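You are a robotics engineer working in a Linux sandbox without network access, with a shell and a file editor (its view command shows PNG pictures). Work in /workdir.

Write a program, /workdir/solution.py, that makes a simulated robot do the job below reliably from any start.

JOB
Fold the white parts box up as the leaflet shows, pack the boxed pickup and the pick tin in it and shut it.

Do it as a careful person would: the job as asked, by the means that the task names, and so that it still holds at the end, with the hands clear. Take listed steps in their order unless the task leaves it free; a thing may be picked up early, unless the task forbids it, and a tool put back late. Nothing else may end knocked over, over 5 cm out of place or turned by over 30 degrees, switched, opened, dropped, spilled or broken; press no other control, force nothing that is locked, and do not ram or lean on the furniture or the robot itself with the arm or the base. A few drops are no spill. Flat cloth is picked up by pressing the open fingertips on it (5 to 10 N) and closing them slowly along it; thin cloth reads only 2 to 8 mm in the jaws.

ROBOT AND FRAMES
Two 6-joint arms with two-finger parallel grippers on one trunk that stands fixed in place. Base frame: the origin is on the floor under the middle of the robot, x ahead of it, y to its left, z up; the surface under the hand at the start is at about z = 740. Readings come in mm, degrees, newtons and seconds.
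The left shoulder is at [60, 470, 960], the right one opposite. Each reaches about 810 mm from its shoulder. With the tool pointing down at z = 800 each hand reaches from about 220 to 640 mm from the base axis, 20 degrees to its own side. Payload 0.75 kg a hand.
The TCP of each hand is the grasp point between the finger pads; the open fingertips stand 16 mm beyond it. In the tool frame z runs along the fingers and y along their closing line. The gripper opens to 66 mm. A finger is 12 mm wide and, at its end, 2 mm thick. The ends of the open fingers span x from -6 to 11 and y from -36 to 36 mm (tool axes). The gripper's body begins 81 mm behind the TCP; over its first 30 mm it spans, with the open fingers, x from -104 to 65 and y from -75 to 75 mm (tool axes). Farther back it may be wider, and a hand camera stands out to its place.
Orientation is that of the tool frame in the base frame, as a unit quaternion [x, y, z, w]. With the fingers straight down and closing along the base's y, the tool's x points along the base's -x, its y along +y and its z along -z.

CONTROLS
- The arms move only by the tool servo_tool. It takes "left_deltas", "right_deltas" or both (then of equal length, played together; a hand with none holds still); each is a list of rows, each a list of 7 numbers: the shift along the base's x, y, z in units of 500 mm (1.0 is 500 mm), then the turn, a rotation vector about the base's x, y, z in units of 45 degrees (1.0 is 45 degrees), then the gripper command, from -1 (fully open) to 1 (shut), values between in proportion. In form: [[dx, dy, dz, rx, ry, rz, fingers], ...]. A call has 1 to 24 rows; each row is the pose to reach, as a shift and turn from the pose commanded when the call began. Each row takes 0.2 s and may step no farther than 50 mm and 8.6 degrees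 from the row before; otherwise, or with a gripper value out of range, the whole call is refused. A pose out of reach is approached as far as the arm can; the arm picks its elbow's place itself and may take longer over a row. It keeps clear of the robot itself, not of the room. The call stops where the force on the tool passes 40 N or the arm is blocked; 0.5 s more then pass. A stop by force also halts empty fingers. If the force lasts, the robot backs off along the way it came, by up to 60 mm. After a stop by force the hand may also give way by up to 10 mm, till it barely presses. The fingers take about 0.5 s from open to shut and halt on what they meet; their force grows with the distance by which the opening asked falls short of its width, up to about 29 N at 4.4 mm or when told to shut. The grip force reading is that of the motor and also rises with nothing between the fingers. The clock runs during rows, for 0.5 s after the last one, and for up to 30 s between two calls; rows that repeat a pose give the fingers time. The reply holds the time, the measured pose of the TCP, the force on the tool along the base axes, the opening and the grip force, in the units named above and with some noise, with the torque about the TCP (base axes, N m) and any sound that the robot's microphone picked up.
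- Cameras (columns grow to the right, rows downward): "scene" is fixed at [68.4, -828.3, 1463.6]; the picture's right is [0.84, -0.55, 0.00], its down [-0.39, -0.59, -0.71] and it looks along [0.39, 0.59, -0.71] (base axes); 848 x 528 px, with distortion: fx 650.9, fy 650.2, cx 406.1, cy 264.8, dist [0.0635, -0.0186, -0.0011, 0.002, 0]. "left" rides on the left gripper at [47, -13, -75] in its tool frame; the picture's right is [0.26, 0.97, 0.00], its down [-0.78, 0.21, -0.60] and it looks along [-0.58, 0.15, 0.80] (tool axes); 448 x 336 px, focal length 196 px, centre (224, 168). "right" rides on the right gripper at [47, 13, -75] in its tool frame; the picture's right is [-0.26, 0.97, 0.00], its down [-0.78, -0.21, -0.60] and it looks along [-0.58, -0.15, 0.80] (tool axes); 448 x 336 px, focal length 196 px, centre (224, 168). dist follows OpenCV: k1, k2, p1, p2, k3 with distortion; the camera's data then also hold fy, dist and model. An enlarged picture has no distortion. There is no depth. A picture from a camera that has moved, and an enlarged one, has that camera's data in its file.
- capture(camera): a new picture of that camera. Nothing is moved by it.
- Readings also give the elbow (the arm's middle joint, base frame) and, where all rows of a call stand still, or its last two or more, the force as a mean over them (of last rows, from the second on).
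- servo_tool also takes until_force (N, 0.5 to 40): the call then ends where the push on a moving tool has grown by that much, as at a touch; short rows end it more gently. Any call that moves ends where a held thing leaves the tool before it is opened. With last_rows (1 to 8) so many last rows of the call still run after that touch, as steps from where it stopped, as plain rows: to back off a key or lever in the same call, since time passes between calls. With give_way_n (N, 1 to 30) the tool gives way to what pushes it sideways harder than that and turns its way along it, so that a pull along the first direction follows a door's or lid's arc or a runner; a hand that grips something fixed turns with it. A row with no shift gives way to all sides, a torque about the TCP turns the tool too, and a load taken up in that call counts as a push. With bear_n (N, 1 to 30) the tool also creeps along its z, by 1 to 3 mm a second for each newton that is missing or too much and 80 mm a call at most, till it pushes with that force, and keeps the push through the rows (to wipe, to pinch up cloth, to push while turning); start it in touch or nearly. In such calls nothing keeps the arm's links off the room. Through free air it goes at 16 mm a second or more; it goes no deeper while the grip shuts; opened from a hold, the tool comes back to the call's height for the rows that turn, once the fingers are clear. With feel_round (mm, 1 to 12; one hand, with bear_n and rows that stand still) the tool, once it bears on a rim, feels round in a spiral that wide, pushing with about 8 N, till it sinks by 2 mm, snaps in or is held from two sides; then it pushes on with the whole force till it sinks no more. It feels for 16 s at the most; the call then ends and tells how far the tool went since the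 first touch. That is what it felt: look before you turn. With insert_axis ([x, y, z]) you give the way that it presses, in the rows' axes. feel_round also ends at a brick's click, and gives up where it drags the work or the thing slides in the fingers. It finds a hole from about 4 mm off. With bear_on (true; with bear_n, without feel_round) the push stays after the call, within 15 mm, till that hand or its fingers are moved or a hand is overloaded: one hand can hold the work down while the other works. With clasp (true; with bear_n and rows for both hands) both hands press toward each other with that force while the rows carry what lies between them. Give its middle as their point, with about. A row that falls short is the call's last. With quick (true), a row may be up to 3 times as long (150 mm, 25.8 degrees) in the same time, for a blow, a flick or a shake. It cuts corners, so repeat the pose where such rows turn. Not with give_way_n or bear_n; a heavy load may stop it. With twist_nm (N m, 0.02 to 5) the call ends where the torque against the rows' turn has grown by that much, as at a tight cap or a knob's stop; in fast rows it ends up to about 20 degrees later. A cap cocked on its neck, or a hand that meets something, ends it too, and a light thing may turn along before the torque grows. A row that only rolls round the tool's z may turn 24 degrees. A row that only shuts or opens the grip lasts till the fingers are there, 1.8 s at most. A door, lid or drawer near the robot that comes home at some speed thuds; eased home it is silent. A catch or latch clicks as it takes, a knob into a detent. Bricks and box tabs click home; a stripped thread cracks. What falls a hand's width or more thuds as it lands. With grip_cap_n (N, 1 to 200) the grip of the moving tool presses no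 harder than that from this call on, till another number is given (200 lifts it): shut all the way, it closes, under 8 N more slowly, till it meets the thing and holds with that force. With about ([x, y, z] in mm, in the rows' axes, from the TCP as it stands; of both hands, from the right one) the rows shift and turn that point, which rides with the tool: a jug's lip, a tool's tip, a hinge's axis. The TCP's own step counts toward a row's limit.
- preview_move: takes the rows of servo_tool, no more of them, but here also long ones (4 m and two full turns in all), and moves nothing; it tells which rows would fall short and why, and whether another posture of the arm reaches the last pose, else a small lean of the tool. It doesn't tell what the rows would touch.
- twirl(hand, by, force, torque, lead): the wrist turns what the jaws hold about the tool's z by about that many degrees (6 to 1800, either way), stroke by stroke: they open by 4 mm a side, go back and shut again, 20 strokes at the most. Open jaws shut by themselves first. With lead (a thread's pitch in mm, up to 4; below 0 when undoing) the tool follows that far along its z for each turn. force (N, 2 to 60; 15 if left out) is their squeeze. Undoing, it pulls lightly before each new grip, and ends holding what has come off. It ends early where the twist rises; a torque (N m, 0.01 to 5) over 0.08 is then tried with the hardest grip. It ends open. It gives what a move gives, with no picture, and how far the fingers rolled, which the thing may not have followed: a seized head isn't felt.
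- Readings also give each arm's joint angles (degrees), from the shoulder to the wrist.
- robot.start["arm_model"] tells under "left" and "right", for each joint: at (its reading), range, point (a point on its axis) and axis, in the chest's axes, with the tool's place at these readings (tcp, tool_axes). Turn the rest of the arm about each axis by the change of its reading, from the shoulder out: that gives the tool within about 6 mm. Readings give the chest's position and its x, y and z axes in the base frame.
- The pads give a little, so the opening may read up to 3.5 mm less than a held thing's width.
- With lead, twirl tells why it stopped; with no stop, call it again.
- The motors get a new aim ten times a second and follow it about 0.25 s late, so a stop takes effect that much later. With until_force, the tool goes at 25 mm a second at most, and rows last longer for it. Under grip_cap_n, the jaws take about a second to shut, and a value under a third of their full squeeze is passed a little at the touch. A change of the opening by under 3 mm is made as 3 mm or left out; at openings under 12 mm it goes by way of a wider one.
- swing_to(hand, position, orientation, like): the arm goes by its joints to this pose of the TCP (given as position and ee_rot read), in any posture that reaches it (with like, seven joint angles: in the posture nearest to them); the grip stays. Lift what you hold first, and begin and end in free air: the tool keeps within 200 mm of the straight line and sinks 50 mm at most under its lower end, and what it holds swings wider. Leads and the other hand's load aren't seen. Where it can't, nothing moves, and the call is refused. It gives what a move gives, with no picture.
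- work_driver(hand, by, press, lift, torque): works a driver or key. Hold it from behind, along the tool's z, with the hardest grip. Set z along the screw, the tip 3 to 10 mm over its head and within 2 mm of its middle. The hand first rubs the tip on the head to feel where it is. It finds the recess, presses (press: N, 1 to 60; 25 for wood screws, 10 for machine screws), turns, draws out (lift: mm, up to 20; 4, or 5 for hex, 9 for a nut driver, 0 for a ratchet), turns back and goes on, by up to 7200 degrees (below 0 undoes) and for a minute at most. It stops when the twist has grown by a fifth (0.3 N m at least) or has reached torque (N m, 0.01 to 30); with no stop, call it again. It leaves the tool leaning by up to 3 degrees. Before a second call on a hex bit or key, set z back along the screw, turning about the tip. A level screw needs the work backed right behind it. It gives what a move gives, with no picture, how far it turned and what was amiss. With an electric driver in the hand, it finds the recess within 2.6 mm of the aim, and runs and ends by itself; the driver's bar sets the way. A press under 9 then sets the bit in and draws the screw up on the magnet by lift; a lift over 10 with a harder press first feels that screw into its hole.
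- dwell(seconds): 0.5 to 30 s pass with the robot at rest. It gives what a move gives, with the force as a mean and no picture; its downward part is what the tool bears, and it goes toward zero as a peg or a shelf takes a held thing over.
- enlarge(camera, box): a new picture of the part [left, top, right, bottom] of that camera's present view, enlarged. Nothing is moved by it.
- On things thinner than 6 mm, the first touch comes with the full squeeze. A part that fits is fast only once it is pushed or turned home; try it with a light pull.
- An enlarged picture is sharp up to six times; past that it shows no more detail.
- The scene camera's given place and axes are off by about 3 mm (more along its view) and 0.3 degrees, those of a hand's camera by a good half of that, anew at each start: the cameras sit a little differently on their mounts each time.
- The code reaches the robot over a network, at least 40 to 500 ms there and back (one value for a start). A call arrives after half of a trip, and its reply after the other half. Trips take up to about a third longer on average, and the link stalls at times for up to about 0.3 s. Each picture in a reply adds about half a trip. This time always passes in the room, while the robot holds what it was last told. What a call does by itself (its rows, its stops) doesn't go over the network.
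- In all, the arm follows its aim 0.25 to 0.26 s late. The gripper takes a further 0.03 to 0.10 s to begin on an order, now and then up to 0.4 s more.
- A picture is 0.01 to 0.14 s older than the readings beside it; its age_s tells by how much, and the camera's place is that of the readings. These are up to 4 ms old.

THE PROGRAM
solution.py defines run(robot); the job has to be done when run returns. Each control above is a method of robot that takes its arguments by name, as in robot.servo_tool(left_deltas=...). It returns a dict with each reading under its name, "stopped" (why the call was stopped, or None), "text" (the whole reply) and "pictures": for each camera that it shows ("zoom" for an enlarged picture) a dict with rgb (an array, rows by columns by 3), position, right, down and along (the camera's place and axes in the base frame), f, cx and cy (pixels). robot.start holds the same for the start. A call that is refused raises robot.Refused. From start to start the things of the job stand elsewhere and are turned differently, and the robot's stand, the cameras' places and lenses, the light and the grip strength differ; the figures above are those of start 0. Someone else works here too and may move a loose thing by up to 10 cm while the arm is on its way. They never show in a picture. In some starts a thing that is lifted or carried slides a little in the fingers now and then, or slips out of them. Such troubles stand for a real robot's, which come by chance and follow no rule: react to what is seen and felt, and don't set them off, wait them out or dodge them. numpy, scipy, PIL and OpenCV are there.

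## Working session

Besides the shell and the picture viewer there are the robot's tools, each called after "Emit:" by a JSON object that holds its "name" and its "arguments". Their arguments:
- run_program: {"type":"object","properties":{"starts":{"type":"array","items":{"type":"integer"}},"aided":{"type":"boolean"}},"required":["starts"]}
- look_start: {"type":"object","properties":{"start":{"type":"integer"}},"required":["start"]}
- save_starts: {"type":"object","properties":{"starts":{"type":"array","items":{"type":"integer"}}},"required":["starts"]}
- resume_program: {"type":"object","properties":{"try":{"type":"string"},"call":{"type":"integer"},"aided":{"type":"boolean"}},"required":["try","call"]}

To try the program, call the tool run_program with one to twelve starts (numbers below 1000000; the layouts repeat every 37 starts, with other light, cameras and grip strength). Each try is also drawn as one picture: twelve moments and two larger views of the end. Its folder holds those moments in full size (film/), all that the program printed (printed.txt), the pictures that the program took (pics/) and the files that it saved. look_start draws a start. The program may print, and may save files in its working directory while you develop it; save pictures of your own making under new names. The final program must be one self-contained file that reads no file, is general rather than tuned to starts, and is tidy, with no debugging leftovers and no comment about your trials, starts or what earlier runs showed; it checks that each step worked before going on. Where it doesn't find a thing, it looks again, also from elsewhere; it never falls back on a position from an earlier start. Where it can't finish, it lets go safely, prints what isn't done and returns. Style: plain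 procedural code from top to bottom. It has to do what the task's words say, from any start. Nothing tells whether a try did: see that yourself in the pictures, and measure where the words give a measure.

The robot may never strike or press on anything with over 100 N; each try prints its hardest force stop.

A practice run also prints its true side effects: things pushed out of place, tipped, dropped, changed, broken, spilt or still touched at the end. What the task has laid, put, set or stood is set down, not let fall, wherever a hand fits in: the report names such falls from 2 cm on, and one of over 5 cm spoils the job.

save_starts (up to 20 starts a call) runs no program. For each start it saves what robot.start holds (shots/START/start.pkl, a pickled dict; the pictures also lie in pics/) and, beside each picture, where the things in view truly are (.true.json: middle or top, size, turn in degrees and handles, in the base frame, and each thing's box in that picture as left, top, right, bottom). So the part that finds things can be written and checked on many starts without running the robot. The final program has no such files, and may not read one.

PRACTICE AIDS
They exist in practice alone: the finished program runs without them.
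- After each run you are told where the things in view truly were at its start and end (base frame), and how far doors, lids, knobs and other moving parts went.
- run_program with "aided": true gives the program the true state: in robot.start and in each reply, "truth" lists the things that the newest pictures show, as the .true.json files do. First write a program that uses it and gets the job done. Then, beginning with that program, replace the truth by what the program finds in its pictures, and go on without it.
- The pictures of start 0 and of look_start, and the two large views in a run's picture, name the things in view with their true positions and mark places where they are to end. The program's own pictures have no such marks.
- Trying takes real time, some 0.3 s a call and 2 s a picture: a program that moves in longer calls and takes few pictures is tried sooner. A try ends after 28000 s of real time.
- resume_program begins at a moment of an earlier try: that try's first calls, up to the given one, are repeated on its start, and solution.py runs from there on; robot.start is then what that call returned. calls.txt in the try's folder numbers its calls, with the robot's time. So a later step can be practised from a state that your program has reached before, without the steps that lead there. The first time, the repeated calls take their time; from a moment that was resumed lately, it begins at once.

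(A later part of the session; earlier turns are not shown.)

```bash
cd /workdir; cat src/h_lid.py; cat src/i_run.py; cat src/t_exp.py
```

```text
# ---------------------------------------------------------------- shutting the lid

def hold_contents(hand):
    """The closed fingertips press on the packed pickup, so that the rear of the box does not rise with the lid."""
    point = in_box(item_corners('pickup', PLACES['pickup'])[1::2].mean(0))
    options = [(cost + abs(np.degrees(np.arccos(-R[2, 2])) - 36) / 2, R) for cost, R in postures(hand, point)]
    R = choose(hand, options, lambda R: [(point, R, tip_of(), 0)], frames_with(back=75, lid=25))
    touch_down(hand, point, R, lowest_tip(R), 0, 11)
    rep('  hold', hand)  # DEV


def hold_front_wall(hand):
    """Both tips of the open fingers press on the top of the front wall, leaning away from the lid's path."""
    point = np.array([0, 77.5, 54.5])
    options = [(abs(lean - 48) / 2, turn(-lean, 0, 0) @ turn(0, 0, yaw) @ DOWN) for lean in (42, 48, 54) for yaw in (90, -90)]
    R = choose(hand, options, lambda R: [(point, R, tip_of(), FULL)], frames_with(back=90, lid=56))
    touch_down(hand, point, R, lowest_tip(R), FULL, 11)
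    follow(hand, [(point, R, lowest_tip(R), FULL, -14 * UP - 2.5 * FRONTWARD)])


def raise_lid(hand):
    """Take the flap by its faces and swing the lid up, pulled straight so that the back wall's crease gives."""
    now = np.array([angle('back'), angle('lid'), angle('flap')])
    goal = np.array([min(74, 137 - now[2]), 10, now[2] - 12])

    def pose(option, part, gap, pull=0., away=0.):
        back, lid, flap = now + part * (goal - now)
        frames = frames_with(back=back, lid=lid, flap=flap)
        axes, shift = frames['flap']
        R = leaning(-FRONTWARD, option[0], 90 - back - lid - flap, option[1])
        return axes @ [0, -303 - away, 0] + shift, R, tip_of(), gap, -pull * frames['lid'][0][:, 1]

    option = choose(hand, SIDEWAYS, lambda option: [pose(option, part, 30)[:4] for part in (0, .25, .5, .75, 1)])
    fly(hand, *pose(option, 0, 36, 0, 40)[:4], check=True)
    follow(hand, [pose(option, 0, 36, 0, 12), pose(option, 0, 28), pose(option, 0, 0)], grip_cap_n=14)
    if play({hand: through(hand, [pose(option, part, 0, 3) for part in np.r_[1:8, 6:2:-1] / 7], 10)}):
        play({hand: through(hand, [pose(option, 3 / 7, 44)], 10)})
    point, R = tool_in_box(hand, tip_of())
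    play({hand: line(hand, above(hand, point - 70 * R[:, 2], R, tip_of(), 0), R, tip_of(), 44, pace=14)})
    measure(hand, back=(-2, 32, 56), lid=(-8, 0, max(28, now[1])), flap=(20, now[2] - 3, now[2] + 8))


def push_lid_over(hand):
    """One fingertip pushes the lid over from behind, and the other comes to back the rear wall."""
    def pose(option, back, lid, along, force=0., off=0.):
        axes, shift = frames_with(back=back, lid=lid)['lid']
        point = axes @ [0, -134 - along, -HALF_CARD] + shift - off * FRONTWARD
        across, up = point[1] + 83.1, point[2] - 30
        if back < 90:
            lean, gap = 52, np.interp(back, [45, 75], [0, FULL]) * (along > 20)
        else:
            lean, gap = min(55, np.degrees(np.arctan2(up, across))), min(FULL, np.hypot(up, across))
        return point, leaning(-FRONTWARD, option[0], lean, option[1]), tip_of(gap, option[0]), gap, force * axes[:, 2]

    now = angle('back'), angle('lid')
    stages = [(35, 18, 134, .5), (50, 22, 115, .7), (64, 25, 90, 1), (78, 28, 62, 1.3), (90, 32, 46, 2), (90, 44, 42, 2)]
    stages = [stage for stage in stages if sum(stage[:2]) > sum(now) + 10]
    if now[0] < 80 and now[1] > 30:      # bent any further, the lid would set its wings on the ears: push at its crease
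        stages = [(back, now[1], 4, 3) for back in (60, 70, 80, 89) if back > now[0]] + [(90, now[1], 18, 1)]
    stages.append((90, max(56, now[1]), 42, 2))
    along = min(138, stages[0][2] + 10)
    stages = [(*now, along, 0, 45), (*now, along, 0, 10)] + stages
    option = choose(hand, SIDEWAYS, lambda option: [pose(option, *stage)[:4] for stage in stages[::2] + stages[-1:]],
                    frames_with(back=90, lid=90))
    fly(hand, *pose(option, *stages[0])[:4], height=150)
    follow(hand, [pose(option, *stage) for stage in stages[1:]])
    point, _, tip = pose(option, *stages[-1])[:3]
    reached = tool_in_box(hand, tip)[0]
    if np.linalg.norm(reached - point) > 15 or reached[2] > point[2] + 8:
        raise Failed('the lid does not go over')
    expect([FOLD['back'], FOLD['lid']], [90.5, 92 - np.degrees(np.arctan2(reached[2] - 53.9, reached[1] + 81.6))], 1.5)


def tuck_flap(hand):
    """One fingertip bends the flap under and the other bears on the lid; they bring it down and press it home."""
    def tuck(option, lid, flap, along, force=0., off=0.):
        frames = frames_with(back=90, lid=lid, flap=flap)
        axes, shift = frames['flap']
        point = axes @ [0, -287 - along, -HALF_CARD - off] + shift
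        corner = axes @ [0, -287, 0] + shift - point
        across, top = unit([0, -1, 1]), -frames['lid'][0][:, 2]
        gap = max(corner @ across + 3, (corner @ top + 2.5) / (across @ top)) if flap > 100 else 34
        return point, leaning(FRONTWARD, option[0], 45, option[1]), tip_of(gap, -option[0]), gap, force * axes[:, 2]

    def press(option, lid, lean, gap, force=0.):
        axes, shift = frames_with(back=90, lid=lid)['lid']
        point = axes @ [0, -270, -HALF_CARD] + shift
        return point, leaning(FRONTWARD, option[0], lean, option[1]), tip_of(gap, option[0]), gap, force * axes[:, 2]

    option = choose(hand, SIDEWAYS, lambda option: [tuck(option, 54, 110, 28)[:4], tuck(option, 82, 110, 15)[:4],
                                                    press(option, 90, 10, FULL)[:4]], least=-8)
    lift_off(hand)
    point, R = tuck(option, 54, angle('flap'), 28, 0, 25)[:2]
    way = [(115, 78, tool_in_box(hand, tip_of())[1]), (150, 95, R), (140, point[2] + 10, R)]
    glide(hand, through(hand, [(np.array([0., v, z]), axes, tip_of(), 0, NO_PUSH) for v, z, axes in way], 14))
    if not look([close_up(), photo(hand)], 3) or angle('back') + angle('lid') < 133:
        raise Failed('the lid does not go over')
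    lid, fold = angle('back') + angle('lid') - 89, angle('flap')
    follow(hand, [tuck(option, lid, fold, 28, 0, 25)] + [tuck(option, lid, flap, 28, 2) for flap in np.linspace(fold, 111, 4)[1:]])
    follow(hand, [tuck(option, max(62, lid), 110, 27, 2)])
    for _ in range(4):      # the box slides back till the other hand bears it
        before = MEAN[:2].copy()
        follow(hand, [tuck(option, 67, 110, 26, 2)])
        expect([FOLD['back'], FOLD['lid'], FOLD['flap']], [88, 69, 105], [2, 4, 8])
        look([close_up(), photo(hand)], 6, {'lid': (60, 76), 'flap': (76, 124)})
        if np.linalg.norm(MEAN[:2] - before) < 3:
            break
    way = [tuck(option, down, 110, along, 2) for down, along in ((71, 25), (76, 21), (82, 15))]
    follow(hand, way)
    if tool_in_box(hand, way[-1][2])[0][2] > way[-1][0][2] + 8:
        raise Failed('the flap does not go in')
    follow(hand, [press(option, *stage) for stage in ((81, 25, 28), (81, 10, 32), (82, 10, FULL), (86, 10, FULL, 2), (90, 10, FULL, 4))])


def contents_show():
    """Whether the colours of the packed things show from over the box."""
    origin, axes = box_pose()
    picture = view_from('left', np.array([-30., 100, 210])) or view_from('left', np.array([-60., 140, 210]))
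    if not picture:
        raise Failed('the left hand cannot look at the lid')
    park('left')
    region = np.zeros(picture['grey'].shape, np.uint8)
    corners = origin + np.array([(-100, -100, 20), (100, -100, 20), (100, 110, 20), (-100, 110, 20)]) @ axes.T
    cv2.fillConvexPoly(region, np.int32(project(picture, corners)), 1)
    log('  contents', [int((coloured(picture, ITEMS[item][0], .1) & region).sum()) for item in ITEMS]); keep('contents', picture['rgb'])  # DEV
    return any((coloured(picture, ITEMS[item][0], .1) & region).sum() > 300 for item in ITEMS)


def lid_is_slack():
    """Whether the back wall still lies, or its crease is less broken than the lid's, which would then take all the fold."""
    return angle('back') < max(12, min(angle('lid') - 5, 22))


def shut():
    if angle('back') + angle('lid') < 12:
        bring_to(LID_WORK)
    elif not contents_show():
        return
    if lid_is_slack():
        hold_contents('left')
        for _ in range(3):
            if lid_is_slack():
                raise_lid('right')
        lift_off('left')
    if lid_is_slack():
        raise Failed('the lid does not come up')
    hold_front_wall('left')
    checkpoint('raised')  # DEV
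    push_lid_over('right')
    tuck_flap('left')
    expect([FOLD['back'], FOLD['lid'], FOLD['flap']], [88, 93, 87], 1.5)
    let_go()
    if contents_show():
        raise Failed('the lid does not stay shut')

# ---------------------------------------------------------------- the job

SIDE_WORK, FRONT_WORK, PACKING, LID_WORK = -95., -35., 10., -55.    # the floor's y at which each part is in reach


def survey():
    """With the arms aside, find the blank and the things to pack, and map the bench."""
    find_blank(0)
    picture = photo('scene')
    for item in ITEMS:
        see_item(picture, item)
    map_room(picture)


def get_ready():
    survey()
    for hand in HANDS:
        calibrate(hand)
    survey()


def raise_sides():
    if min(angle('far side'), angle('near side')) < 60:
        clear_way()
    for side in ('far', 'near'):
        fold_up('right', side + ' side', 62, 147, SIDE_WORK)
    for side, overfold in (('far', 155.5), ('near', 157.)):
        for _ in range(4):
            if angle(side + ' side') < 87.8:
                bring_to(SIDE_WORK)
                hold_down('left', [(0, 160), (0, 110)])
                overfold = press_side('right', side, overfold) + np.clip(90 - angle(side + ' side'), 0, 5)
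        if angle(side + ' side') < 85:
            raise Failed(f'the {side} side does not stay upright')
    let_go()


def turn_ears_in():
    for end, hand, holder, y in (('back', 'right', 'left', SIDE_WORK), ('front', 'left', 'right', FRONT_WORK)):
        for side in ('near', 'far') if end == 'back' else ('far', 'near'):
            ear = f'{side} {end} ear'
            for _ in range(5):
                if angle(ear) < 86:
                    bring_to(y, ear)
                    hold_down(holder, [(0, v * np.sign(SHOULDER[holder][1])) for v in (60, 110)])
                    fold_ear(hand, side, end)
            if angle(ear) < 86:
                raise Failed(f'the {ear} does not stay in')
        let_go()


def close_front():
    if angle('front') < 10:
        NOW['clicks'] = 0
        curl_inner_wall()
    bring_to(FRONT_WORK)
    hold_down('right', [(0, -50), (0, -110)])
    checkpoint('curled')  # DEV
    for attempt in itertools.count():
        curl = angle('top') + angle('inner')
        if curl >= 75 or curl >= 42 and angle('front') >= 28:
            break
        if attempt == 5:
            raise Failed('the front wall does not stay bent')
        if angle('front') < 28:
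            raise_front('left')
        else:
            break_wall_top('left')
        hold_down('right', [(0, -50), (0, -110)])
    checkpoint('broken')  # DEV
    if angle('front') < 80 and not roll_front('left'):
        expect(FOLD['top'], 55, 4)
        raise Failed('the inner wall does not go down')
    square = [FOLD[crease] for crease in ('front', 'far side', 'near side', 'far front ear', 'near front ear')]
    expect(square + [FOLD['top'], FOLD['inner']], [89.5] * 5 + [80, 99], [.7] * 5 + [4, 4])
    if not lock_front('left'):
        expect(FOLD['top'], 55, 4)
        raise Failed('the tabs do not click home')
    expect(square + [FOLD['top'], FOLD['inner']], 89.7, .3)
    let_go()


def raise_wings_and_flap():
    for wing in ('far wing', 'near wing'):
        fold_up('right', wing, 90, 168, FRONT_WORK)
    fold_up('right', 'flap', 50, 100, FRONT_WORK)
    near = view_from('right', np.array([0., -215, 110]))
    park('right')
    if not look([close_up()] + [near] * bool(near), 3, SPRUNG[raise_wings_and_flap]):
        raise Failed('the box is not where it was')
    if min(angle('far wing'), angle('near wing')) < 87 or angle('flap') < 47:
        raise Failed('the wings and the flap do not stay up')


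def let_go():
    """Take the pressure off, back each hand out the way its fingers point, and park it."""
    for hand in ('right', 'left'):
        point, R = tool_in_box(hand, tip_of())
        if hand == 'left' and any(holding(item) for item in ITEMS):
            play({hand: line(hand, np.r_[point[:2], 6], R, tip_of(), 0, pace=5)}, until_force=8)
            settle(hand)
            point = tool_in_box(hand, tip_of())[0]
        if point[2] < 150:
            if ARMS[hand]['torque'].any():
                lift_off(hand)
            point, R = tool_in_box(hand, tip_of())
            gap = min(FULL, max(ARMS[hand]['gap'], opening(hand) + 8 * (opening(hand) > 2)))
            plan = line(hand, point, R, tip_of(), gap, least=2)
            play({hand: line(hand, above(hand, point - 45 * R[:, 2] + 15 * UP, R, tip_of(), 0), R, tip_of(), gap, pace=15, after=plan)})
        park(hand)


STEPS = (get_ready, raise_sides, turn_ears_in, close_front, raise_wings_and_flap, pack, shut)
SPRUNG = {      # creases that may stand anywhere in these ranges when a step is broken off
    raise_sides: {crease: (-2, 96) if 'side' in crease else (-44, 4) for crease in CREASES if 'side' in crease or 'ear' in crease},
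    turn_ears_in: {crease: (76, 96) if 'side' in crease else (-44, 104) for crease in CREASES if 'side' in crease or 'ear' in crease},
    close_front: {'front': (-2, 92), 'inner': (-10, 66)},
    raise_wings_and_flap: {'far wing': (-2, 96), 'near wing': (-2, 96), 'flap': (-2, 80)},
    shut: {'back': (-2, 92), 'lid': (-8, 96), 'flap': (20, 95)}}


def work(step):
    """Do a step, with a fresh look before each new attempt; False if it cannot be done."""
    for attempt in range(4):
        try:
            log('STEP', step.__name__, attempt)  # DEV
            NOW['retrying'] = attempt > 0
            if attempt:
                let_go()
                find_blank(8, SPRUNG.get(step))
            step()
            checkpoint(step.__name__)  # DEV
            return True
        except Exception as trouble:
            print(f'{step.__name__}: {trouble}')
            log('FAILED', trouble, '' if isinstance(trouble, Failed) else __import__('traceback').format_exc())  # DEV
            DEV['fails'] = DEV.get('fails', 0) + 1  # DEV
            if DEV.get('strict') or DEV['fails'] > DEV.get('most', 99): return False  # DEV
    return False


def run(robot):
    start_up(robot)
    for hand in HANDS:
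        choose_parking(hand)
    for number, step in enumerate(STEPS):
        if not work(step):
            print('Not done:', ', '.join(step.__name__.replace('_', ' ') for step in STEPS[number:]))
            with contextlib.suppress(Failed):
                let_go()
            return
    print('The box is folded, packed and shut.')

whole_job=run
def run(robot):
    DEV.update(most=4); note(robot.start); DEV['calls']=0
    whole_job(robot)
```

```bash
cd /workdir; cat src/a_base.py src/d_move.py
```

```text
import contextlib
import itertools

import cv2
import numpy as np
from scipy.optimize import least_squares
from scipy.spatial.transform import Rotation

HANDS = ('left', 'right')
UP = np.array([0., 0., 1.])
BENCH = 740.
NOW = {}    # the robot, its last readings and what is known about the room


class Failed(Exception):
    """A step did not work and cannot be made good."""


def unit(v):
    v = np.asarray(v, float)
    return v / np.linalg.norm(v)


def turn(*degrees):
    """Rotation matrix of a rotation vector in degrees."""
    return cv2.Rodrigues(np.radians(np.array(degrees, float).ravel()))[0]


def turn_of(R):
    """Rotation vector of a rotation matrix, in degrees."""
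    return Rotation.from_matrix(R).as_rotvec(degrees=True)


def sin(degrees):
    return np.sin(np.radians(degrees))


def cos(degrees):
    return np.cos(np.radians(degrees))


# ---------------------------------------------------------------- the arms' geometry

SHOULDER = {'left': np.array([60., 470, 960]), 'right': np.array([60., -470, 960])}
JOINT_LOW = np.array([-175., -104, 2, -175, -105, -175])
JOINT_HIGH = np.array([175., 70, 178, 175, 126, 175])
FLANGE = np.array([[0., 0, 1], [0, 1, 0], [-1, 0, 0]])
UPPER_ARM, FOREARM, HAND_LENGTH = np.array([60., 0, 300]), 300., 199.8


def forward(hand, q):
    """TCP position and axes at joint angles q, then each joint's axis and a point on it."""
    waist = turn(0, 0, q[0])
    fore = waist @ turn(0, q[1] + q[2] - 90, 0)
    rolled = fore @ turn(q[3], 0, 0)
    palm = rolled @ turn(0, q[4], 0)
    shoulder = SHOULDER[hand]
    elbow = shoulder + waist @ turn(0, q[1], 0) @ UPPER_ARM
    wrist = elbow + FOREARM * fore[:, 0]
    axes = np.array([UP, waist[:, 1], waist[:, 1], fore[:, 0], rolled[:, 1], palm[:, 0]])
    points = np.array([shoulder, shoulder, elbow, wrist, wrist, wrist])
    return wrist + HAND_LENGTH * palm[:, 0], palm @ turn(q[5], 0, 0) @ FLANGE, axes, points


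def inverse(hand, p, R):
    """Joint angles for a TCP pose, elbow up and wrist bent down; None if it is too far."""
    w = p - HAND_LENGTH * R[:, 2] - SHOULDER[hand]
    d, a = np.linalg.norm(w), np.linalg.norm(UPPER_ARM)
    if d >= a + FOREARM:
        return None
    rise = np.arcsin(w[2] / d)
    upper = rise + np.arccos((a * a + d * d - FOREARM ** 2) / (2 * a * d)) + np.arctan2(UPPER_ARM[0], UPPER_ARM[2])
    lower = rise - np.arccos((FOREARM ** 2 + d * d - a * a) / (2 * FOREARM * d))
    q = np.degrees([np.arctan2(w[1], w[0]), np.pi / 2 - upper, upper - lower])
    M = (turn(0, 0, q[0]) @ turn(0, q[1] + q[2] - 90, 0)).T @ R @ FLANGE.T
    wrist = [np.arctan2(M[1, 0], -M[2, 0]), np.arccos(np.clip(M[0, 0], -1, 1)), np.arctan2(M[0, 1], M[0, 2])]
    return np.r_[q, np.degrees(wrist)]


def read_pose(reply, hand):
    return np.array(reply[hand + '_position'], float), Rotation.from_quat(reply[hand + '_ee_rot']).as_matrix()


# ---------------------------------------------------------------- the blank's geometry
# Box frame: origin on the bench under the floor's middle, u across the blank, v toward the
# front wall, z up. Panel: parent, point on the crease, its axis, outline, which edges are cut.

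HALF_CARD = 1.5


def make_panels():
    panels = {'floor': (None, None, None, [(86.5, -81.6), (86.5, 81.6), (-86.5, 81.6), (-86.5, -81.6)], [])}
    for name, parent, v, half, cuts in (
            ('front', 'floor', 81.6, [(88, 81.6), (88, 132.5)], [0, 2]),
            ('top', 'front', 132.5, [(88, 132.5), (84, 139.5)], []),
            ('inner', 'top', 139.5, [(84, 139.5), (81, 189.3)], [0, 2]),
            ('back', 'floor', -81.6, [(87, -81.6), (87, -134)], [0, 2]),
            ('lid', 'back', -134, [(82.5, -134), (82.5, -287)], []),
            ('flap', 'lid', -287, [(77.7, -288.5), (66, -331.7)], [0, 1, 2])):
        panels[name] = (parent, (0, v), (np.sign(v), 0), half + [(-a, b) for a, b in half[::-1]], cuts)
    for side, s in (('far', 1), ('near', -1)):
        wall = [(86.5, -79), (138.2, -79), (138.2, 79), (86.5, 79)]
        ear = [(136.3, 79), (136.3, 118.7), (126.7, 138.6), (90, 138.6), (90, 79)]
        wing = [(82.5, -139), (91, -142), (99, -148), (108, -157), (126.5, -188), (126.5, -265), (82.5, -281.5)]
        panels[side + ' side'] = ('floor', (s * 86.5, 0), (0, -s), [(s * u, v) for u, v in wall], [1])
        for end, e in (('front', 1), ('back', -1)):
            outline = [(s * u, e * v) for u, v in ear]
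            panels[f'{side} {end} ear'] = (side + ' side', (0, e * 79), (e, 0), outline, [0, 1, 2, 3])
        panels[side + ' wing'] = ('lid', (s * 82.5, 0), (0, -s), [(s * u, v) for u, v in wing], range(6))
    return panels


PANELS = make_panels()
CREASES = list(PANELS)[1:]


def half_planes(outline):
    """Outward normals of a convex outline's sides, and their distances from the origin."""
    poly = np.array(outline, float)
    normal = (np.roll(poly, -1, 0) - poly)[:, ::-1] * [1, -1]
    normal *= (np.sign(((poly - poly.mean(0)) * normal).sum(1)) / np.linalg.norm(normal, axis=1))[:, None]
    return normal, (poly * normal).sum(1)


OUTLINES = {name: half_planes(panel[3]) for name, panel in PANELS.items()}


def make_edge_points():
    """Points along the flat blank's cut edges and creases: panel, the panel beyond, place, tangent, outward normal."""
    lines = [(name, name, poly[c], poly[(c + 1) % len(poly)]) for name, (_, _, _, poly, cuts) in PANELS.items() for c in cuts]
    for s in (1, -1):
        lines += [('floor', 'floor', (s * 29.3, 73), (s * 66.3, 73)), ('inner', 'inner', (0, 189.3), (s * 30.3, 189.3)),
                  ('inner', 'inner', (s * 30.3, 192.3), (s * 64.3, 192.3)), ('inner', 'inner', (s * 64.3, 189.3), (s * 81, 189.3))]
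    for name in CREASES:
        parent, point, axis, poly, _ = PANELS[name]
        ends = sorted(poly, key=lambda corner: abs(np.subtract(corner, point) @ axis[::-1]))[:2]
        lines += [(name, parent, *ends), (parent, name, *ends)]
    points = []
    for name, beyond, a, b in lines:
        a, b, inside = np.r_[a, 0.], np.r_[b, 0.], np.r_[np.mean(PANELS[name][3], 0), 0]
        length, along = np.linalg.norm(b - a), unit(b - a)
        out = np.cross(along, UP) * np.sign(np.cross(along, UP) @ (a - inside))
        for d in np.linspace(2.5, length - 2.5, max(2, int(length / 4))):
            points.append((name, beyond, a + d * along + .8 * out * (name != beyond), along, out))
    return [np.array(column) for column in zip(*points)]


EDGE_PANEL, EDGE_BEYOND, EDGE_PLACE, EDGE_ALONG, EDGE_OUT = make_edge_points()
EDGES_OF = {name: np.nonzero(EDGE_PANEL == name)[0] for name in PANELS}
EDGES_TO = {name: np.nonzero(EDGE_BEYOND == name)[0] for name in PANELS}
EDGE_CUT = EDGE_PANEL == EDGE_BEYOND


def panel_frames(angles):
    """For each panel, the rotation and shift that take its flat places to the box frame."""
    frames = {'floor': (np.eye(3), HALF_CARD * UP)}
    for name, angle in zip(CREASES, angles):
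        parent, point, axis, _, _ = PANELS[name]
        R, point = turn(axis[0] * angle, axis[1] * angle, 0), np.r_[point, 0]
        above, shift = frames[parent]
        frames[name] = (above @ R, shift + above @ (point - R @ point))
    return frames


# ---------------------------------------------------------------- moving the soft arms
# Each joint is a spring with dry friction. A plan is a list of true joint angles, joint torques
# to bear on the work and openings; the command leads the plan by what spring and friction take.

STIFFNESS = np.radians([64, 240, 227, 20, 37, 10])     # N m a degree
DOWN = turn(0, 180, 0)
FULL = 66.
NO_PUSH = np.zeros(3)
ARMS = {}


def joints(hand):
    """True joint angles by the last readings."""
    return inverse(hand, *read_pose(NOW['reply'], hand)) + MEAN[ERRORS[hand][:6]]


def opening(hand):
    return NOW['reply'][hand + '_gripper_width']


def tip_of(gap=0, finger=0):
    """Tool coordinates of the inner edge of one fingertip (+1 or -1), or of the middle (0)."""
    return np.array([2.5, finger * gap / 2, 16])


def tool_in_box(hand, tip):
    """Where a point of the tool is, and the tool's axes, in the box frame."""
    (p, R), (origin, axes) = forward(hand, joints(hand))[:2], box_pose()
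    return (p + R @ tip - origin) @ axes, axes.T @ R


def sag_and_friction(hand, q, torque):
    """Degrees that the joints hang back under the arm's weight, and that their friction takes."""
    points = forward(hand, q)[3]
    elbow, wrist = (points[2:4] - SHOULDER[hand]) @ [cos(q[0]), sin(q[0]), 0]
    weight = np.array([0, .016 * wrist, .012 * (wrist - elbow), 0, 0, 0])
    load = np.abs(weight - torque) * [0, 1, 1, 0, 0, 0]
    return weight * .12, np.array([.09, .12, .1, .1, .2, .2]) + .1 * load


def adopt(hand):
    """Go on from where the arm is."""
    ARMS[hand].update(q=joints(hand), torque=np.zeros(6), way=np.zeros(6))


def settle(hand):
    """At the start and after a stop, the robot's own command is what keeps the arm where it is."""
    q = inverse(hand, *read_pose(NOW['reply'], hand))
    ARMS[hand]['command'] = forward(hand, q - sag_and_friction(hand, q, 0)[0] - ARMS[hand]['sag'])[:2]
    adopt(hand)


def solve(hand, point, R, tip):
    """Joint angles that put a point of the tool at a point of the box frame; None if there are none."""
    origin, axes = box_pose()
    q = inverse(hand, origin + axes @ (point - R @ tip), axes @ R)
    return q if q is not None and (q > JOINT_LOW).all() and (q < JOINT_HIGH).all() else None


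def step_at(hand, point, R, tip, gap, push=NO_PUSH, twist=NO_PUSH):
    """One step of a plan; push (N) and twist (N m) are what the tool puts on the work there."""
    q = solve(hand, np.asarray(point, float), R, tip)
    if q is None:
        raise Failed(f'the {hand} hand cannot reach its work')
    p, tool, joint_axes, points = forward(hand, q)
    axes = box_pose()[1]
    torque = np.cross(joint_axes, p + tool @ tip - points) @ (axes @ push) / 1000 + joint_axes @ (axes @ twist)
    return q, torque, gap


def line(hand, point, R, tip, gap, push=NO_PUSH, pace=10., after=None, least=1):
    """Plan a straight move of a point of the tool, at pace mm a row."""
    q, torque, _ = after[-1] if after else (ARMS[hand]['q'], ARMS[hand]['torque'], None)
    (p, R0), (origin, axes) = forward(hand, q)[:2], box_pose()
    start, R0 = (p + R0 @ tip - origin) @ axes, axes.T @ R0
    spin = turn_of(R @ R0.T)
    last = step_at(hand, point, R, tip, gap, np.asarray(push, float))
    count = int(np.ceil(max(1, least, np.linalg.norm(point - start) / pace, np.linalg.norm(spin) / 6,
                            np.abs((last[1] - torque) / STIFFNESS).max() / 1.5)))
    plan = list(after or [])
    for part in np.arange(1, count + 1) / count:
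        q = step_at(hand, start + part * (point - start), turn(part * spin) @ R0, tip, gap)[0]
        plan.append((q, torque + part * (last[1] - torque), gap))
    return plan


def through(hand, poses, pace=7.):
    """Plan a move through poses (point, R, tip, gap, push), with the opening changing evenly on the way."""
    plan, before = [], ARMS[hand]['gap']
    for point, R, tip, gap, push in poses:
        done = len(plan)
        plan = line(hand, point, R, tip, gap, push, pace=pace, after=plan, least=abs(gap - before) / pace)
        gaps = np.linspace(before, gap, len(plan) - done + 1)[1:]
        plan[done:], before = [(q, torque, gap) for (q, torque, _), gap in zip(plan[done:], gaps)], gap
    return plan


def arc(hand, goal, gap, after=None):
    """Plan a move by the joints through free air."""
    q = after[-1][0] if after else ARMS[hand]['q']
    count = int(np.ceil(max(1, np.abs((goal - q) / [4, 4, 5, 7, 7, 7]).max())))
    return list(after or []) + [(q + part * (goal - q), np.zeros(6), gap) for part in np.arange(1, count + 1) / count]


def rows_of(hand, plan):
    """Commanded poses for a plan, in small enough steps; the quicker fingers get theirs a row later."""
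    arm, rows = ARMS[hand], []
    p0, R0 = arm['command']
    for q, torque, gap in plan:
        arm['way'] = np.clip(arm['way'] + (q - arm['q'] + (torque - arm['torque']) / STIFFNESS) / .15, -1, 1)
        sag, friction = sag_and_friction(hand, q, torque)
        lead = torque / STIFFNESS + friction * arm['way'] - sag - arm['sag']
        p, R = forward(hand, q - MEAN[ERRORS[hand][:6]] + lead)[:2]
        spin = turn_of(R @ R0.T)
        count = int(max(np.linalg.norm(p - p0) / 49, np.linalg.norm(spin) / 8.5)) + 1
        rows += [(p0 + part * (p - p0), turn(part * spin) @ R0, arm['gap']) for part in np.arange(1, count + 1) / count]
        p0, R0 = p, R
        arm.update(q=q, torque=torque, gap=gap)
    return rows + [(p0, R0, arm['gap'])]


def send(**call):
    """One call to the arms; False if it is refused or stopped, or falls short."""
    try:
        NOW['reply'] = reply = NOW['robot'].servo_tool(**call)
    except NOW['robot'].Refused:
        log('   REFUSED')  # DEV
        return False
    note(reply)  # DEV
    NOW['clicks'] += reply['text'].count('click')
    return not reply['stopped'] and 'out of reach' not in reply['text']


def play(plans, **limits):
    """Play the hands' plans together; False if the robot stopped them."""
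    rows = {hand: rows_of(hand, plan) for hand, plan in plans.items()}
    count = max(map(len, rows.values()))
    for first in range(0, count, 24):
        deltas = {}
        for hand, own in rows.items():
            p0, R0 = ARMS[hand]['command']
            part = (own + own[-1:] * count)[first:min(first + 24, count)]
            deltas[hand + '_deltas'] = [[*map(float, (p - p0) / 500), *map(float, turn_of(R @ R0.T) / 45),
                                         float(np.clip(1 - 2 * gap / FULL, -1, 1))] for p, R, gap in part]
            ARMS[hand]['command'] = part[-1][:2]
        if not send(**deltas, **limits):
            for hand in rows:
                settle(hand)
            return False
    return True


def follow(hand, poses, pace=7., **limits):
    """Move through poses one call at a time, going on where a panel slips off a finger."""
    slipped = False
    for pose in poses:
        for _ in range(3):
            if play({hand: through(hand, [pose], pace)}, **limits):
                if slipped:
                    learn_sag(hand)
                slipped = False
                break
            if 'left the tool' not in str(NOW['reply']['stopped']):
                raise Failed(f'the {hand} hand was stopped')
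            slipped = True
        rep('    .', hand, pose[2])  # DEV


def learn_sag(hand):
    """In free air, put the miss of the last move down to the arm's sag."""
    arm = ARMS[hand]
    miss = joints(hand) - arm['q']
    if np.abs(miss + arm['sag']).max() > 5:
        arm['sag'] = np.zeros(6)
        settle(hand)
    else:
        arm.update(sag=arm['sag'] + miss, q=arm['q'] + miss)


def start_up(robot):
    NOW.update(robot=robot, reply=robot.start, mount={}, clicks=0, edge=ROBOT_PLATE[0], leaflet=np.full(PLAN.shape[:2], 999.))
    MEAN[PLACE] = 400, -100, 0      # only the viewpoint from which the search reckons the blank's outline
    for hand in HANDS:
        (p, R), (eye, axes) = read_pose(robot.start, hand), camera_axes(robot.start['pictures'][hand])
        NOW['mount'][hand] = ((eye - p) @ R, R.T @ axes)
        ARMS[hand] = dict(sag=np.zeros(6), gap=opening(hand))
        settle(hand)
    NOW['overview'] = prepare(robot.start['pictures']['scene'], 'scene')
```

```bash
cd /workdir; cat src/e_plan.py
```

```text
# ---------------------------------------------------------------- choosing poses

ROBOT_PLATE = (178., 850.)      # the robot's own base plate reaches to this x and this z
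HAND_SHAPE = np.array(          # balls round the gripper, tool frame: x, y, z, radius
    [(0, y, z, 24) for y in (-54, -27, 0, 27, 54) for z in (-100, -125)]
    + [(0, 0, z, 38) for z in (-140, -170, -200)]
    + [(-85, 0, -110, 32), (-85, 0, -135, 32), (-50, 0, -130, 22), (50, 0, -80, 26)], float)
FRONTWARD = np.array([0., 1., 0.])
SIDEWAYS = [(abs(sideways) / 3, (finger, sideways)) for finger in (1, -1) for sideways in range(-30, 31, 10)]


def leaning(out, finger, lean=0., sideways=0.):
    """Tool axes that close along out, with one finger away from it and the hand leaning toward it."""
    upright = np.array([np.cross(finger * out, UP), -finger * out, -UP]).T
    return turn(lean * np.cross(UP, out)) @ turn(sideways * out) @ upright


def hand_balls(hand, q, gap):
    """Middles (base frame) and radii of balls round the hand and forearm, then round the fingers."""
    p, R, _, points = forward(hand, q)
    fingers = [(0, side * (gap / 2 + .2 * back), 16 - back, 4 + .3 * back) for side in (1, -1) for back in (10, 35, 60)]
    shape = np.vstack([HAND_SHAPE, fingers])
    forearm = np.linspace(points[3], points[2], 7)[1:]
    return np.vstack([forearm, p + shape[:, :3] @ R.T]), np.r_[np.full(6, 34.), shape[:, 3]]


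def arm_balls(hand, fingers_only):
    """Middles and radii of balls that fill a whole arm as it stands, or its fingers."""
    q = joints(hand)
    p, R, _, points = forward(hand, q)
    fingers = np.array([(0, side * (opening(hand) / 2 + .2 * back), 16 - back, 4 + .3 * back)
                        for side in (1, -1) for back in range(5, 65, 7)])
    balls = [(p + fingers[:, :3] @ R.T, fingers[:, 3])]
    if not fingers_only:
        bend = SHOULDER[hand] + turn(0, 0, q[0]) @ turn(0, q[1], 0) @ (UPPER_ARM * UP)
        balls += [hand_balls(hand, q, opening(hand)), (np.linspace(points[2], points[3], 13), np.full(13, 40)),
                  (np.linspace(SHOULDER[hand], bend, 13), np.full(13, 45)), (SHOULDER[hand] - [0 * UP, 90 * UP], [85, 95])]
    return [np.concatenate(column) for column in zip(*balls)]


def card_distance(points, frames):
    """Distance of points of the box frame from the nearest panel."""
    nearest = np.full(len(points), np.inf)
    for name, (R, shift) in frames.items():
        own, poly = (points - shift) @ R, np.array(PANELS[name][3])
        beside = np.maximum(np.maximum(poly.min(0) - own[:, :2], own[:, :2] - poly.max(0)), 0)
        nearest = np.minimum(nearest, np.sqrt((beside ** 2).sum(1) + own[:, 2] ** 2))
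    return nearest


def clearance(hand, q, gap, frames):
    """How far a hand keeps from the other, the robot's plate, the card and the leaflet, which leans back."""
    balls, radii = hand_balls(hand, q, gap)
    other = HANDS[hand == 'left']
    others, other_radii = hand_balls(other, ARMS[other]['q'], ARMS[other]['gap'])
    apart = (np.linalg.norm(balls[:, None] - others, axis=2) - radii[:, None] - other_radii).min() - 10
    as_read = hand_balls(hand, q - MEAN[ERRORS[hand][:6]], gap)[0]
    plate = np.linalg.norm(np.maximum(np.minimum(balls, as_read)[:, [0, 2]] - ROBOT_PLATE, 0), axis=1)
    body = in_box(balls[:-6])
    card = np.minimum(card_distance(body, frames), body[:, 2]) - radii[:-6]
    leaflet = np.maximum(NOW['leaflet'][cells(balls)] + .25 * (balls[:, 2] - BENCH), balls[:, 2] - BENCH - 280)
    return min(apart, (plate - radii).min(), card.min() + 5, (leaflet - radii).min())


def ease(hand, q, gap, frames):
    """How far a pose keeps from the joints' limits and from all around it, roughly in mm."""
    if q is None:
        return -99.
    limits = min(2 * (67 - q[1]), q[2] - 28, q[4] - 10, 2 * (122 - q[4]), 110 - abs(q[3]), 172 - abs(q[5]))
    return limits if limits < 0 else min(limits, clearance(hand, q, gap, frames))


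def easiest(hand, options, poses_of, frames=None):
    """Of (cost, option) pairs, the margin and option whose poses (point, R, tip, gap) are easiest for the arm."""
    frames, best = frames or panel_frames(MEAN[3:17]), (-np.inf, -99., None)
    for cost, option in sorted(options, key=lambda pair: pair[0]):
        if 25 - cost > best[0]:
            margin = min(25, *(ease(hand, solve(hand, *pose[:3]), pose[3], frames) for pose in poses_of(option)))
            score = margin - cost - 100 * (margin < 0)
            best = max(best, (score, margin, option), key=lambda entry: entry[0])
    return best[1:]


def choose(hand, options, poses_of, frames=None, least=0.):
    margin, option = easiest(hand, options, poses_of, frames)
    log(f'  choose {hand} margin {margin:.0f}', option if len(str(option)) < 30 else '')  # DEV
    if margin < least:
        raise Failed(f'the {hand} hand has no room for its work')
    return option


def homeward(hand, point):
    return unit((in_box(SHOULDER[hand]) - point) * [1, 1, 0])


def postures(hand, point, yaws=range(-180, 180, 30)):
    """Tool axes, with a cost, that point down or lean back toward the hand's own shoulder."""
    axis = np.cross(UP, homeward(hand, point))
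    return [(lean / 6 + abs(off) / 30 + abs(yaw) / 180, turn(lean * turn(0, 0, off) @ axis) @ turn(0, 0, yaw) @ DOWN)
            for lean in (0, 12, 24, 36, 48) for off in ((0, -35, 35) if lean else (0,)) for yaw in yaws]


# ---------------------------------------------------------------- getting about

def above(hand, point, R, tip, height):
    """The point at some height over another, drawn in toward the shoulder as far as the arm needs."""
    for back in range(0, 200, 10):
        top = np.r_[point[:2], max(point[2], height)] + back * homeward(hand, point)
        q = solve(hand, top, R, tip)
        if q is not None and q[2] > 24:
            return top
    raise Failed(f'the {hand} hand cannot get over its work')


def rise(hand, height):
    """Plan a move straight up, if the fingertips are lower than a height."""
    point, R = tool_in_box(hand, tip_of())
    if ARMS[hand]['torque'].any():
        adopt(hand)
    if point[2] > height - 10:
        return []
    return line(hand, above(hand, point, R, tip_of(), height), R, tip_of(), ARMS[hand]['gap'], pace=25)


def flight(hand, goal, gap, height):
    """Plan the lowest clear way to the joint angles that goal gives for a height."""
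    frames, ways = panel_frames(MEAN[3:17]), []
    for extra in (0, 40, 80, 130, 190):
        start = rise(hand, height + extra)
        plan = arc(hand, goal(height + extra), gap, start)
        ways.append((min(clearance(hand, q, gap, frames) for q, _, _ in plan[len(start):]), plan))
        if ways[-1][0] > 3:
            break
    if len(ways) > 1: log('  flight', hand, [round(w[0]) for w in ways])  # DEV
    return max(ways, key=lambda way: way[0])[1]


def glide(hand, plan, most=99.):
    """Move through free air, to end no farther than so many mm off."""
    if not play({hand: plan}):
        raise Failed(f'the {hand} hand was stopped on its way')
    miss = np.linalg.norm(forward(hand, joints(hand))[0] - forward(hand, plan[-1][0])[0])
    if most < 99 and miss > 5: log(f'   glide miss {miss:.1f}')  # DEV
    if miss > most:
        raise Failed(f'the {hand} hand meets something on its way')
    learn_sag(hand)


def fly(hand, point, R, tip, gap, height=95., check=False):
    """Go to a pose in free air, over anything lower than a height; check has the hand look before it sinks."""
    glide(hand, flight(hand, lambda height: solve(hand, above(hand, point, R, tip, height), R, tip), gap, height))
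    if check:
        watch(hand)
    top = above(hand, point, R, tip, min(height, point[2] + 50))
    plan = line(hand, top, R, tip, gap, pace=25) if tool_in_box(hand, tip)[0][2] > top[2] + 10 else []
    if np.linalg.norm(tool_in_box(hand, tip)[0] - point) > 5 or plan:
        glide(hand, line(hand, point, R, tip, gap, pace=20, after=plan), 11)


def choose_parking(hand):
    """Turn the resting arm as far outward as it takes to clear the scene camera's view of the bench."""
    eye, scored = camera_pose(NOW['overview'])[0], []
    for outward in range(0, 121, 20):
        spin = turn(0, 0, outward * np.sign(SHOULDER[hand][1]))
        q = inverse(hand, SHOULDER[hand] + spin @ [240, 0, -10], spin @ DOWN)
        p, _, _, points = forward(hand, q)
        arm = np.vstack([np.linspace(a, b, 8) for a, b in zip(points[1:4], [points[2], points[3], p])])
        inside = ([300, 500] - np.abs(onto_bench(eye, arm)[:, :2] - [430, -30])).min(1)
        scored.append((inside.clip(0, 100).sum() + outward, outward, q))
    ARMS[hand]['parked'] = min(scored)[2]


def park(*hands, height=110.):
    for hand in hands:
        if np.abs(ARMS[hand]['q'] - ARMS[hand]['parked']).max() > 6:
            glide(hand, flight(hand, lambda _: ARMS[hand]['parked'], FULL, height))


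def lowest_tip(R):
    """The corner of the closed fingertips that meets a level face first."""
    return tip_of() - np.clip(R[2] * [40, 14, 0], [-6, -2, 0], [6, 2, 0])


def touch_down(hand, point, R, tip, gap, force, approach=16 * UP):
    """Set a point of the tool on the work from above and press on it."""
    fly(hand, point + approach, R, tip, gap, check=True)
    glide(hand, line(hand, point + 6 * UP, R, tip, gap, pace=4))
    plan = line(hand, point, R, tip, gap, pace=3)
    if not play({hand: line(hand, point, R, tip, gap, push=-force * UP, after=plan)}):
        raise Failed(f'the {hand} hand was stopped as it pressed')


def holds(hand, spots):
    """Ways to press on some spots of the blank, given best first, with the hand leaning to its own side."""
    origin, axes = box_pose()
    return [(4 * rank + abs(lean - 24) / 6 + abs(yaw) / 180,
             (np.r_[spot, 2 * HALF_CARD], turn(0, 0, yaw) @ turn(0, way * lean, 0) @ DOWN))
            for rank, spot in enumerate(spots) if (origin + axes[:, :2] @ spot)[0] > NOW['edge'] + 20
            for yaw in range(-180, 180, 20) for lean in (12, 24, 36, 45) for way in (1, -1)
            if way * sin(yaw + MEAN[2]) * SHOULDER[hand][1] > 250]


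def hold_down(hand, spots):
    """Hold the blank on the bench with both fingertips of the open hand."""
    if not ARMS[hand]['torque'].any():
        park(HANDS[hand == 'left'])
        point, R = choose(hand, holds(hand, spots), lambda option: [(*option, tip_of(), FULL)])
        touch_down(hand, point, R, lowest_tip(R), FULL, 14)


def lift_off(*hands):
    """Take the pressure off first, so that nothing is dragged, then rise."""
    plans = {}
    for hand in hands:
        point, R = tool_in_box(hand, tip_of())
        plans[hand] = line(hand, point + 2 * UP, R, tip_of(), ARMS[hand]['gap'])
        plans[hand] = line(hand, point + 12 * UP, R, tip_of(), ARMS[hand]['gap'], after=plans[hand])
    play(plans)


# ---------------------------------------------------------------- looking

def close_up():
    origin, axes = box_pose()
    return photo('scene', origin + axes @ [0, -70, 0], 230)


def watch(hand):
    """Make sure, from where the hand is, that the blank is where it was."""
    before = MEAN[PLACE].copy()
    if not (look([photo(hand)], 2) or look([close_up()], 6)) or np.abs(MEAN[PLACE] - before).max() > 14:
        raise Failed('the box is not where it was')


def view_from(hand, point, yaw=0., lean=0.):
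    """A picture from the hand, held about so with its fingertips at a point; None if it cannot get there."""
    options = [(cost + abs(turn_of(R @ DOWN.T)[2] - yaw) / 10 + abs(np.degrees(np.arccos(-R[2, 2])) - lean) / 2, R)
               for cost, R in postures(hand, point)]
    margin, R = easiest(hand, options, lambda R: [(point, R, tip_of(), FULL)])
    if margin > 0:
        fly(hand, point, R, tip_of(), FULL)
        return photo(hand)


def views(*spots):
    """Pictures of the bench: the scene camera's, then the hands' from high over some spots (hand, x, y)."""
    park(*HANDS)
    yield photo('scene')
    for hand, x, y in spots:
        picture = view_from(hand, in_box([x, y, BENCH + 230]))
        if picture:
            yield picture
        park(hand)


def find_blank(moved=8., unsure=None):
    """Look for the blank where it should be, then all over the bench."""
    if moved and look([close_up()], moved, unsure):
        return
    for picture in views(('right', 380, -200), ('left', 380, 50), ('right', 380, -350)):
        if locate(picture, sure_panels(unsure or {})) and look([picture], 1, unsure):
            look([close_up()], 3)
            return
    raise Failed('the box is nowhere to be seen')


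def arms_hide(creases):
    """Whether the arms stand between the scene camera and some panels."""
    corners = [corners for name, corners in zip(PANELS, panel_corners()) if name in creases]
    return sample(behind_robot(NOW['overview']), project(NOW['overview'], np.vstack(corners))[None]).mean() > .2


def measure(hand, **unsure):
    """See where some creases have come to rest; each is given as (least, likeliest, most)."""
    for crease, (_, likeliest, _) in unsure.items():
        MEAN[FOLD[crease]] = likeliest
    unsure = {crease: (least, most) for crease, (least, _, most) in unsure.items()}
    near = photo(hand)
    if arms_hide(unsure):
        park(hand)
    if not look([close_up(), near], 6, unsure):
        let_go()
        find_blank(0, unsure)


def calibrate(hand):
    """Find the arm's joint and camera errors from views of the flat blank."""
    side, seen = (1 if hand == 'left' else -1), 0
    for height, v, lean, yaw in ((170, 90, 12, 0), (70, 70, 0, 60), (70, 70, 12, -60), (70, 50, 36, 0), (70, 90, 24, 30)):
        spots = [np.array([u, side * (v + more), height]) for more in (0, 70, 140) for u in (-30., 40.)]
        picture = next(filter(None, (view_from(hand, spot, side * yaw, lean) for spot in spots)), None)
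        seen += bool(picture) and look([picture])
    park(hand)
    if seen < 3:
        raise Failed(f'the {hand} hand cannot see the blank')
```

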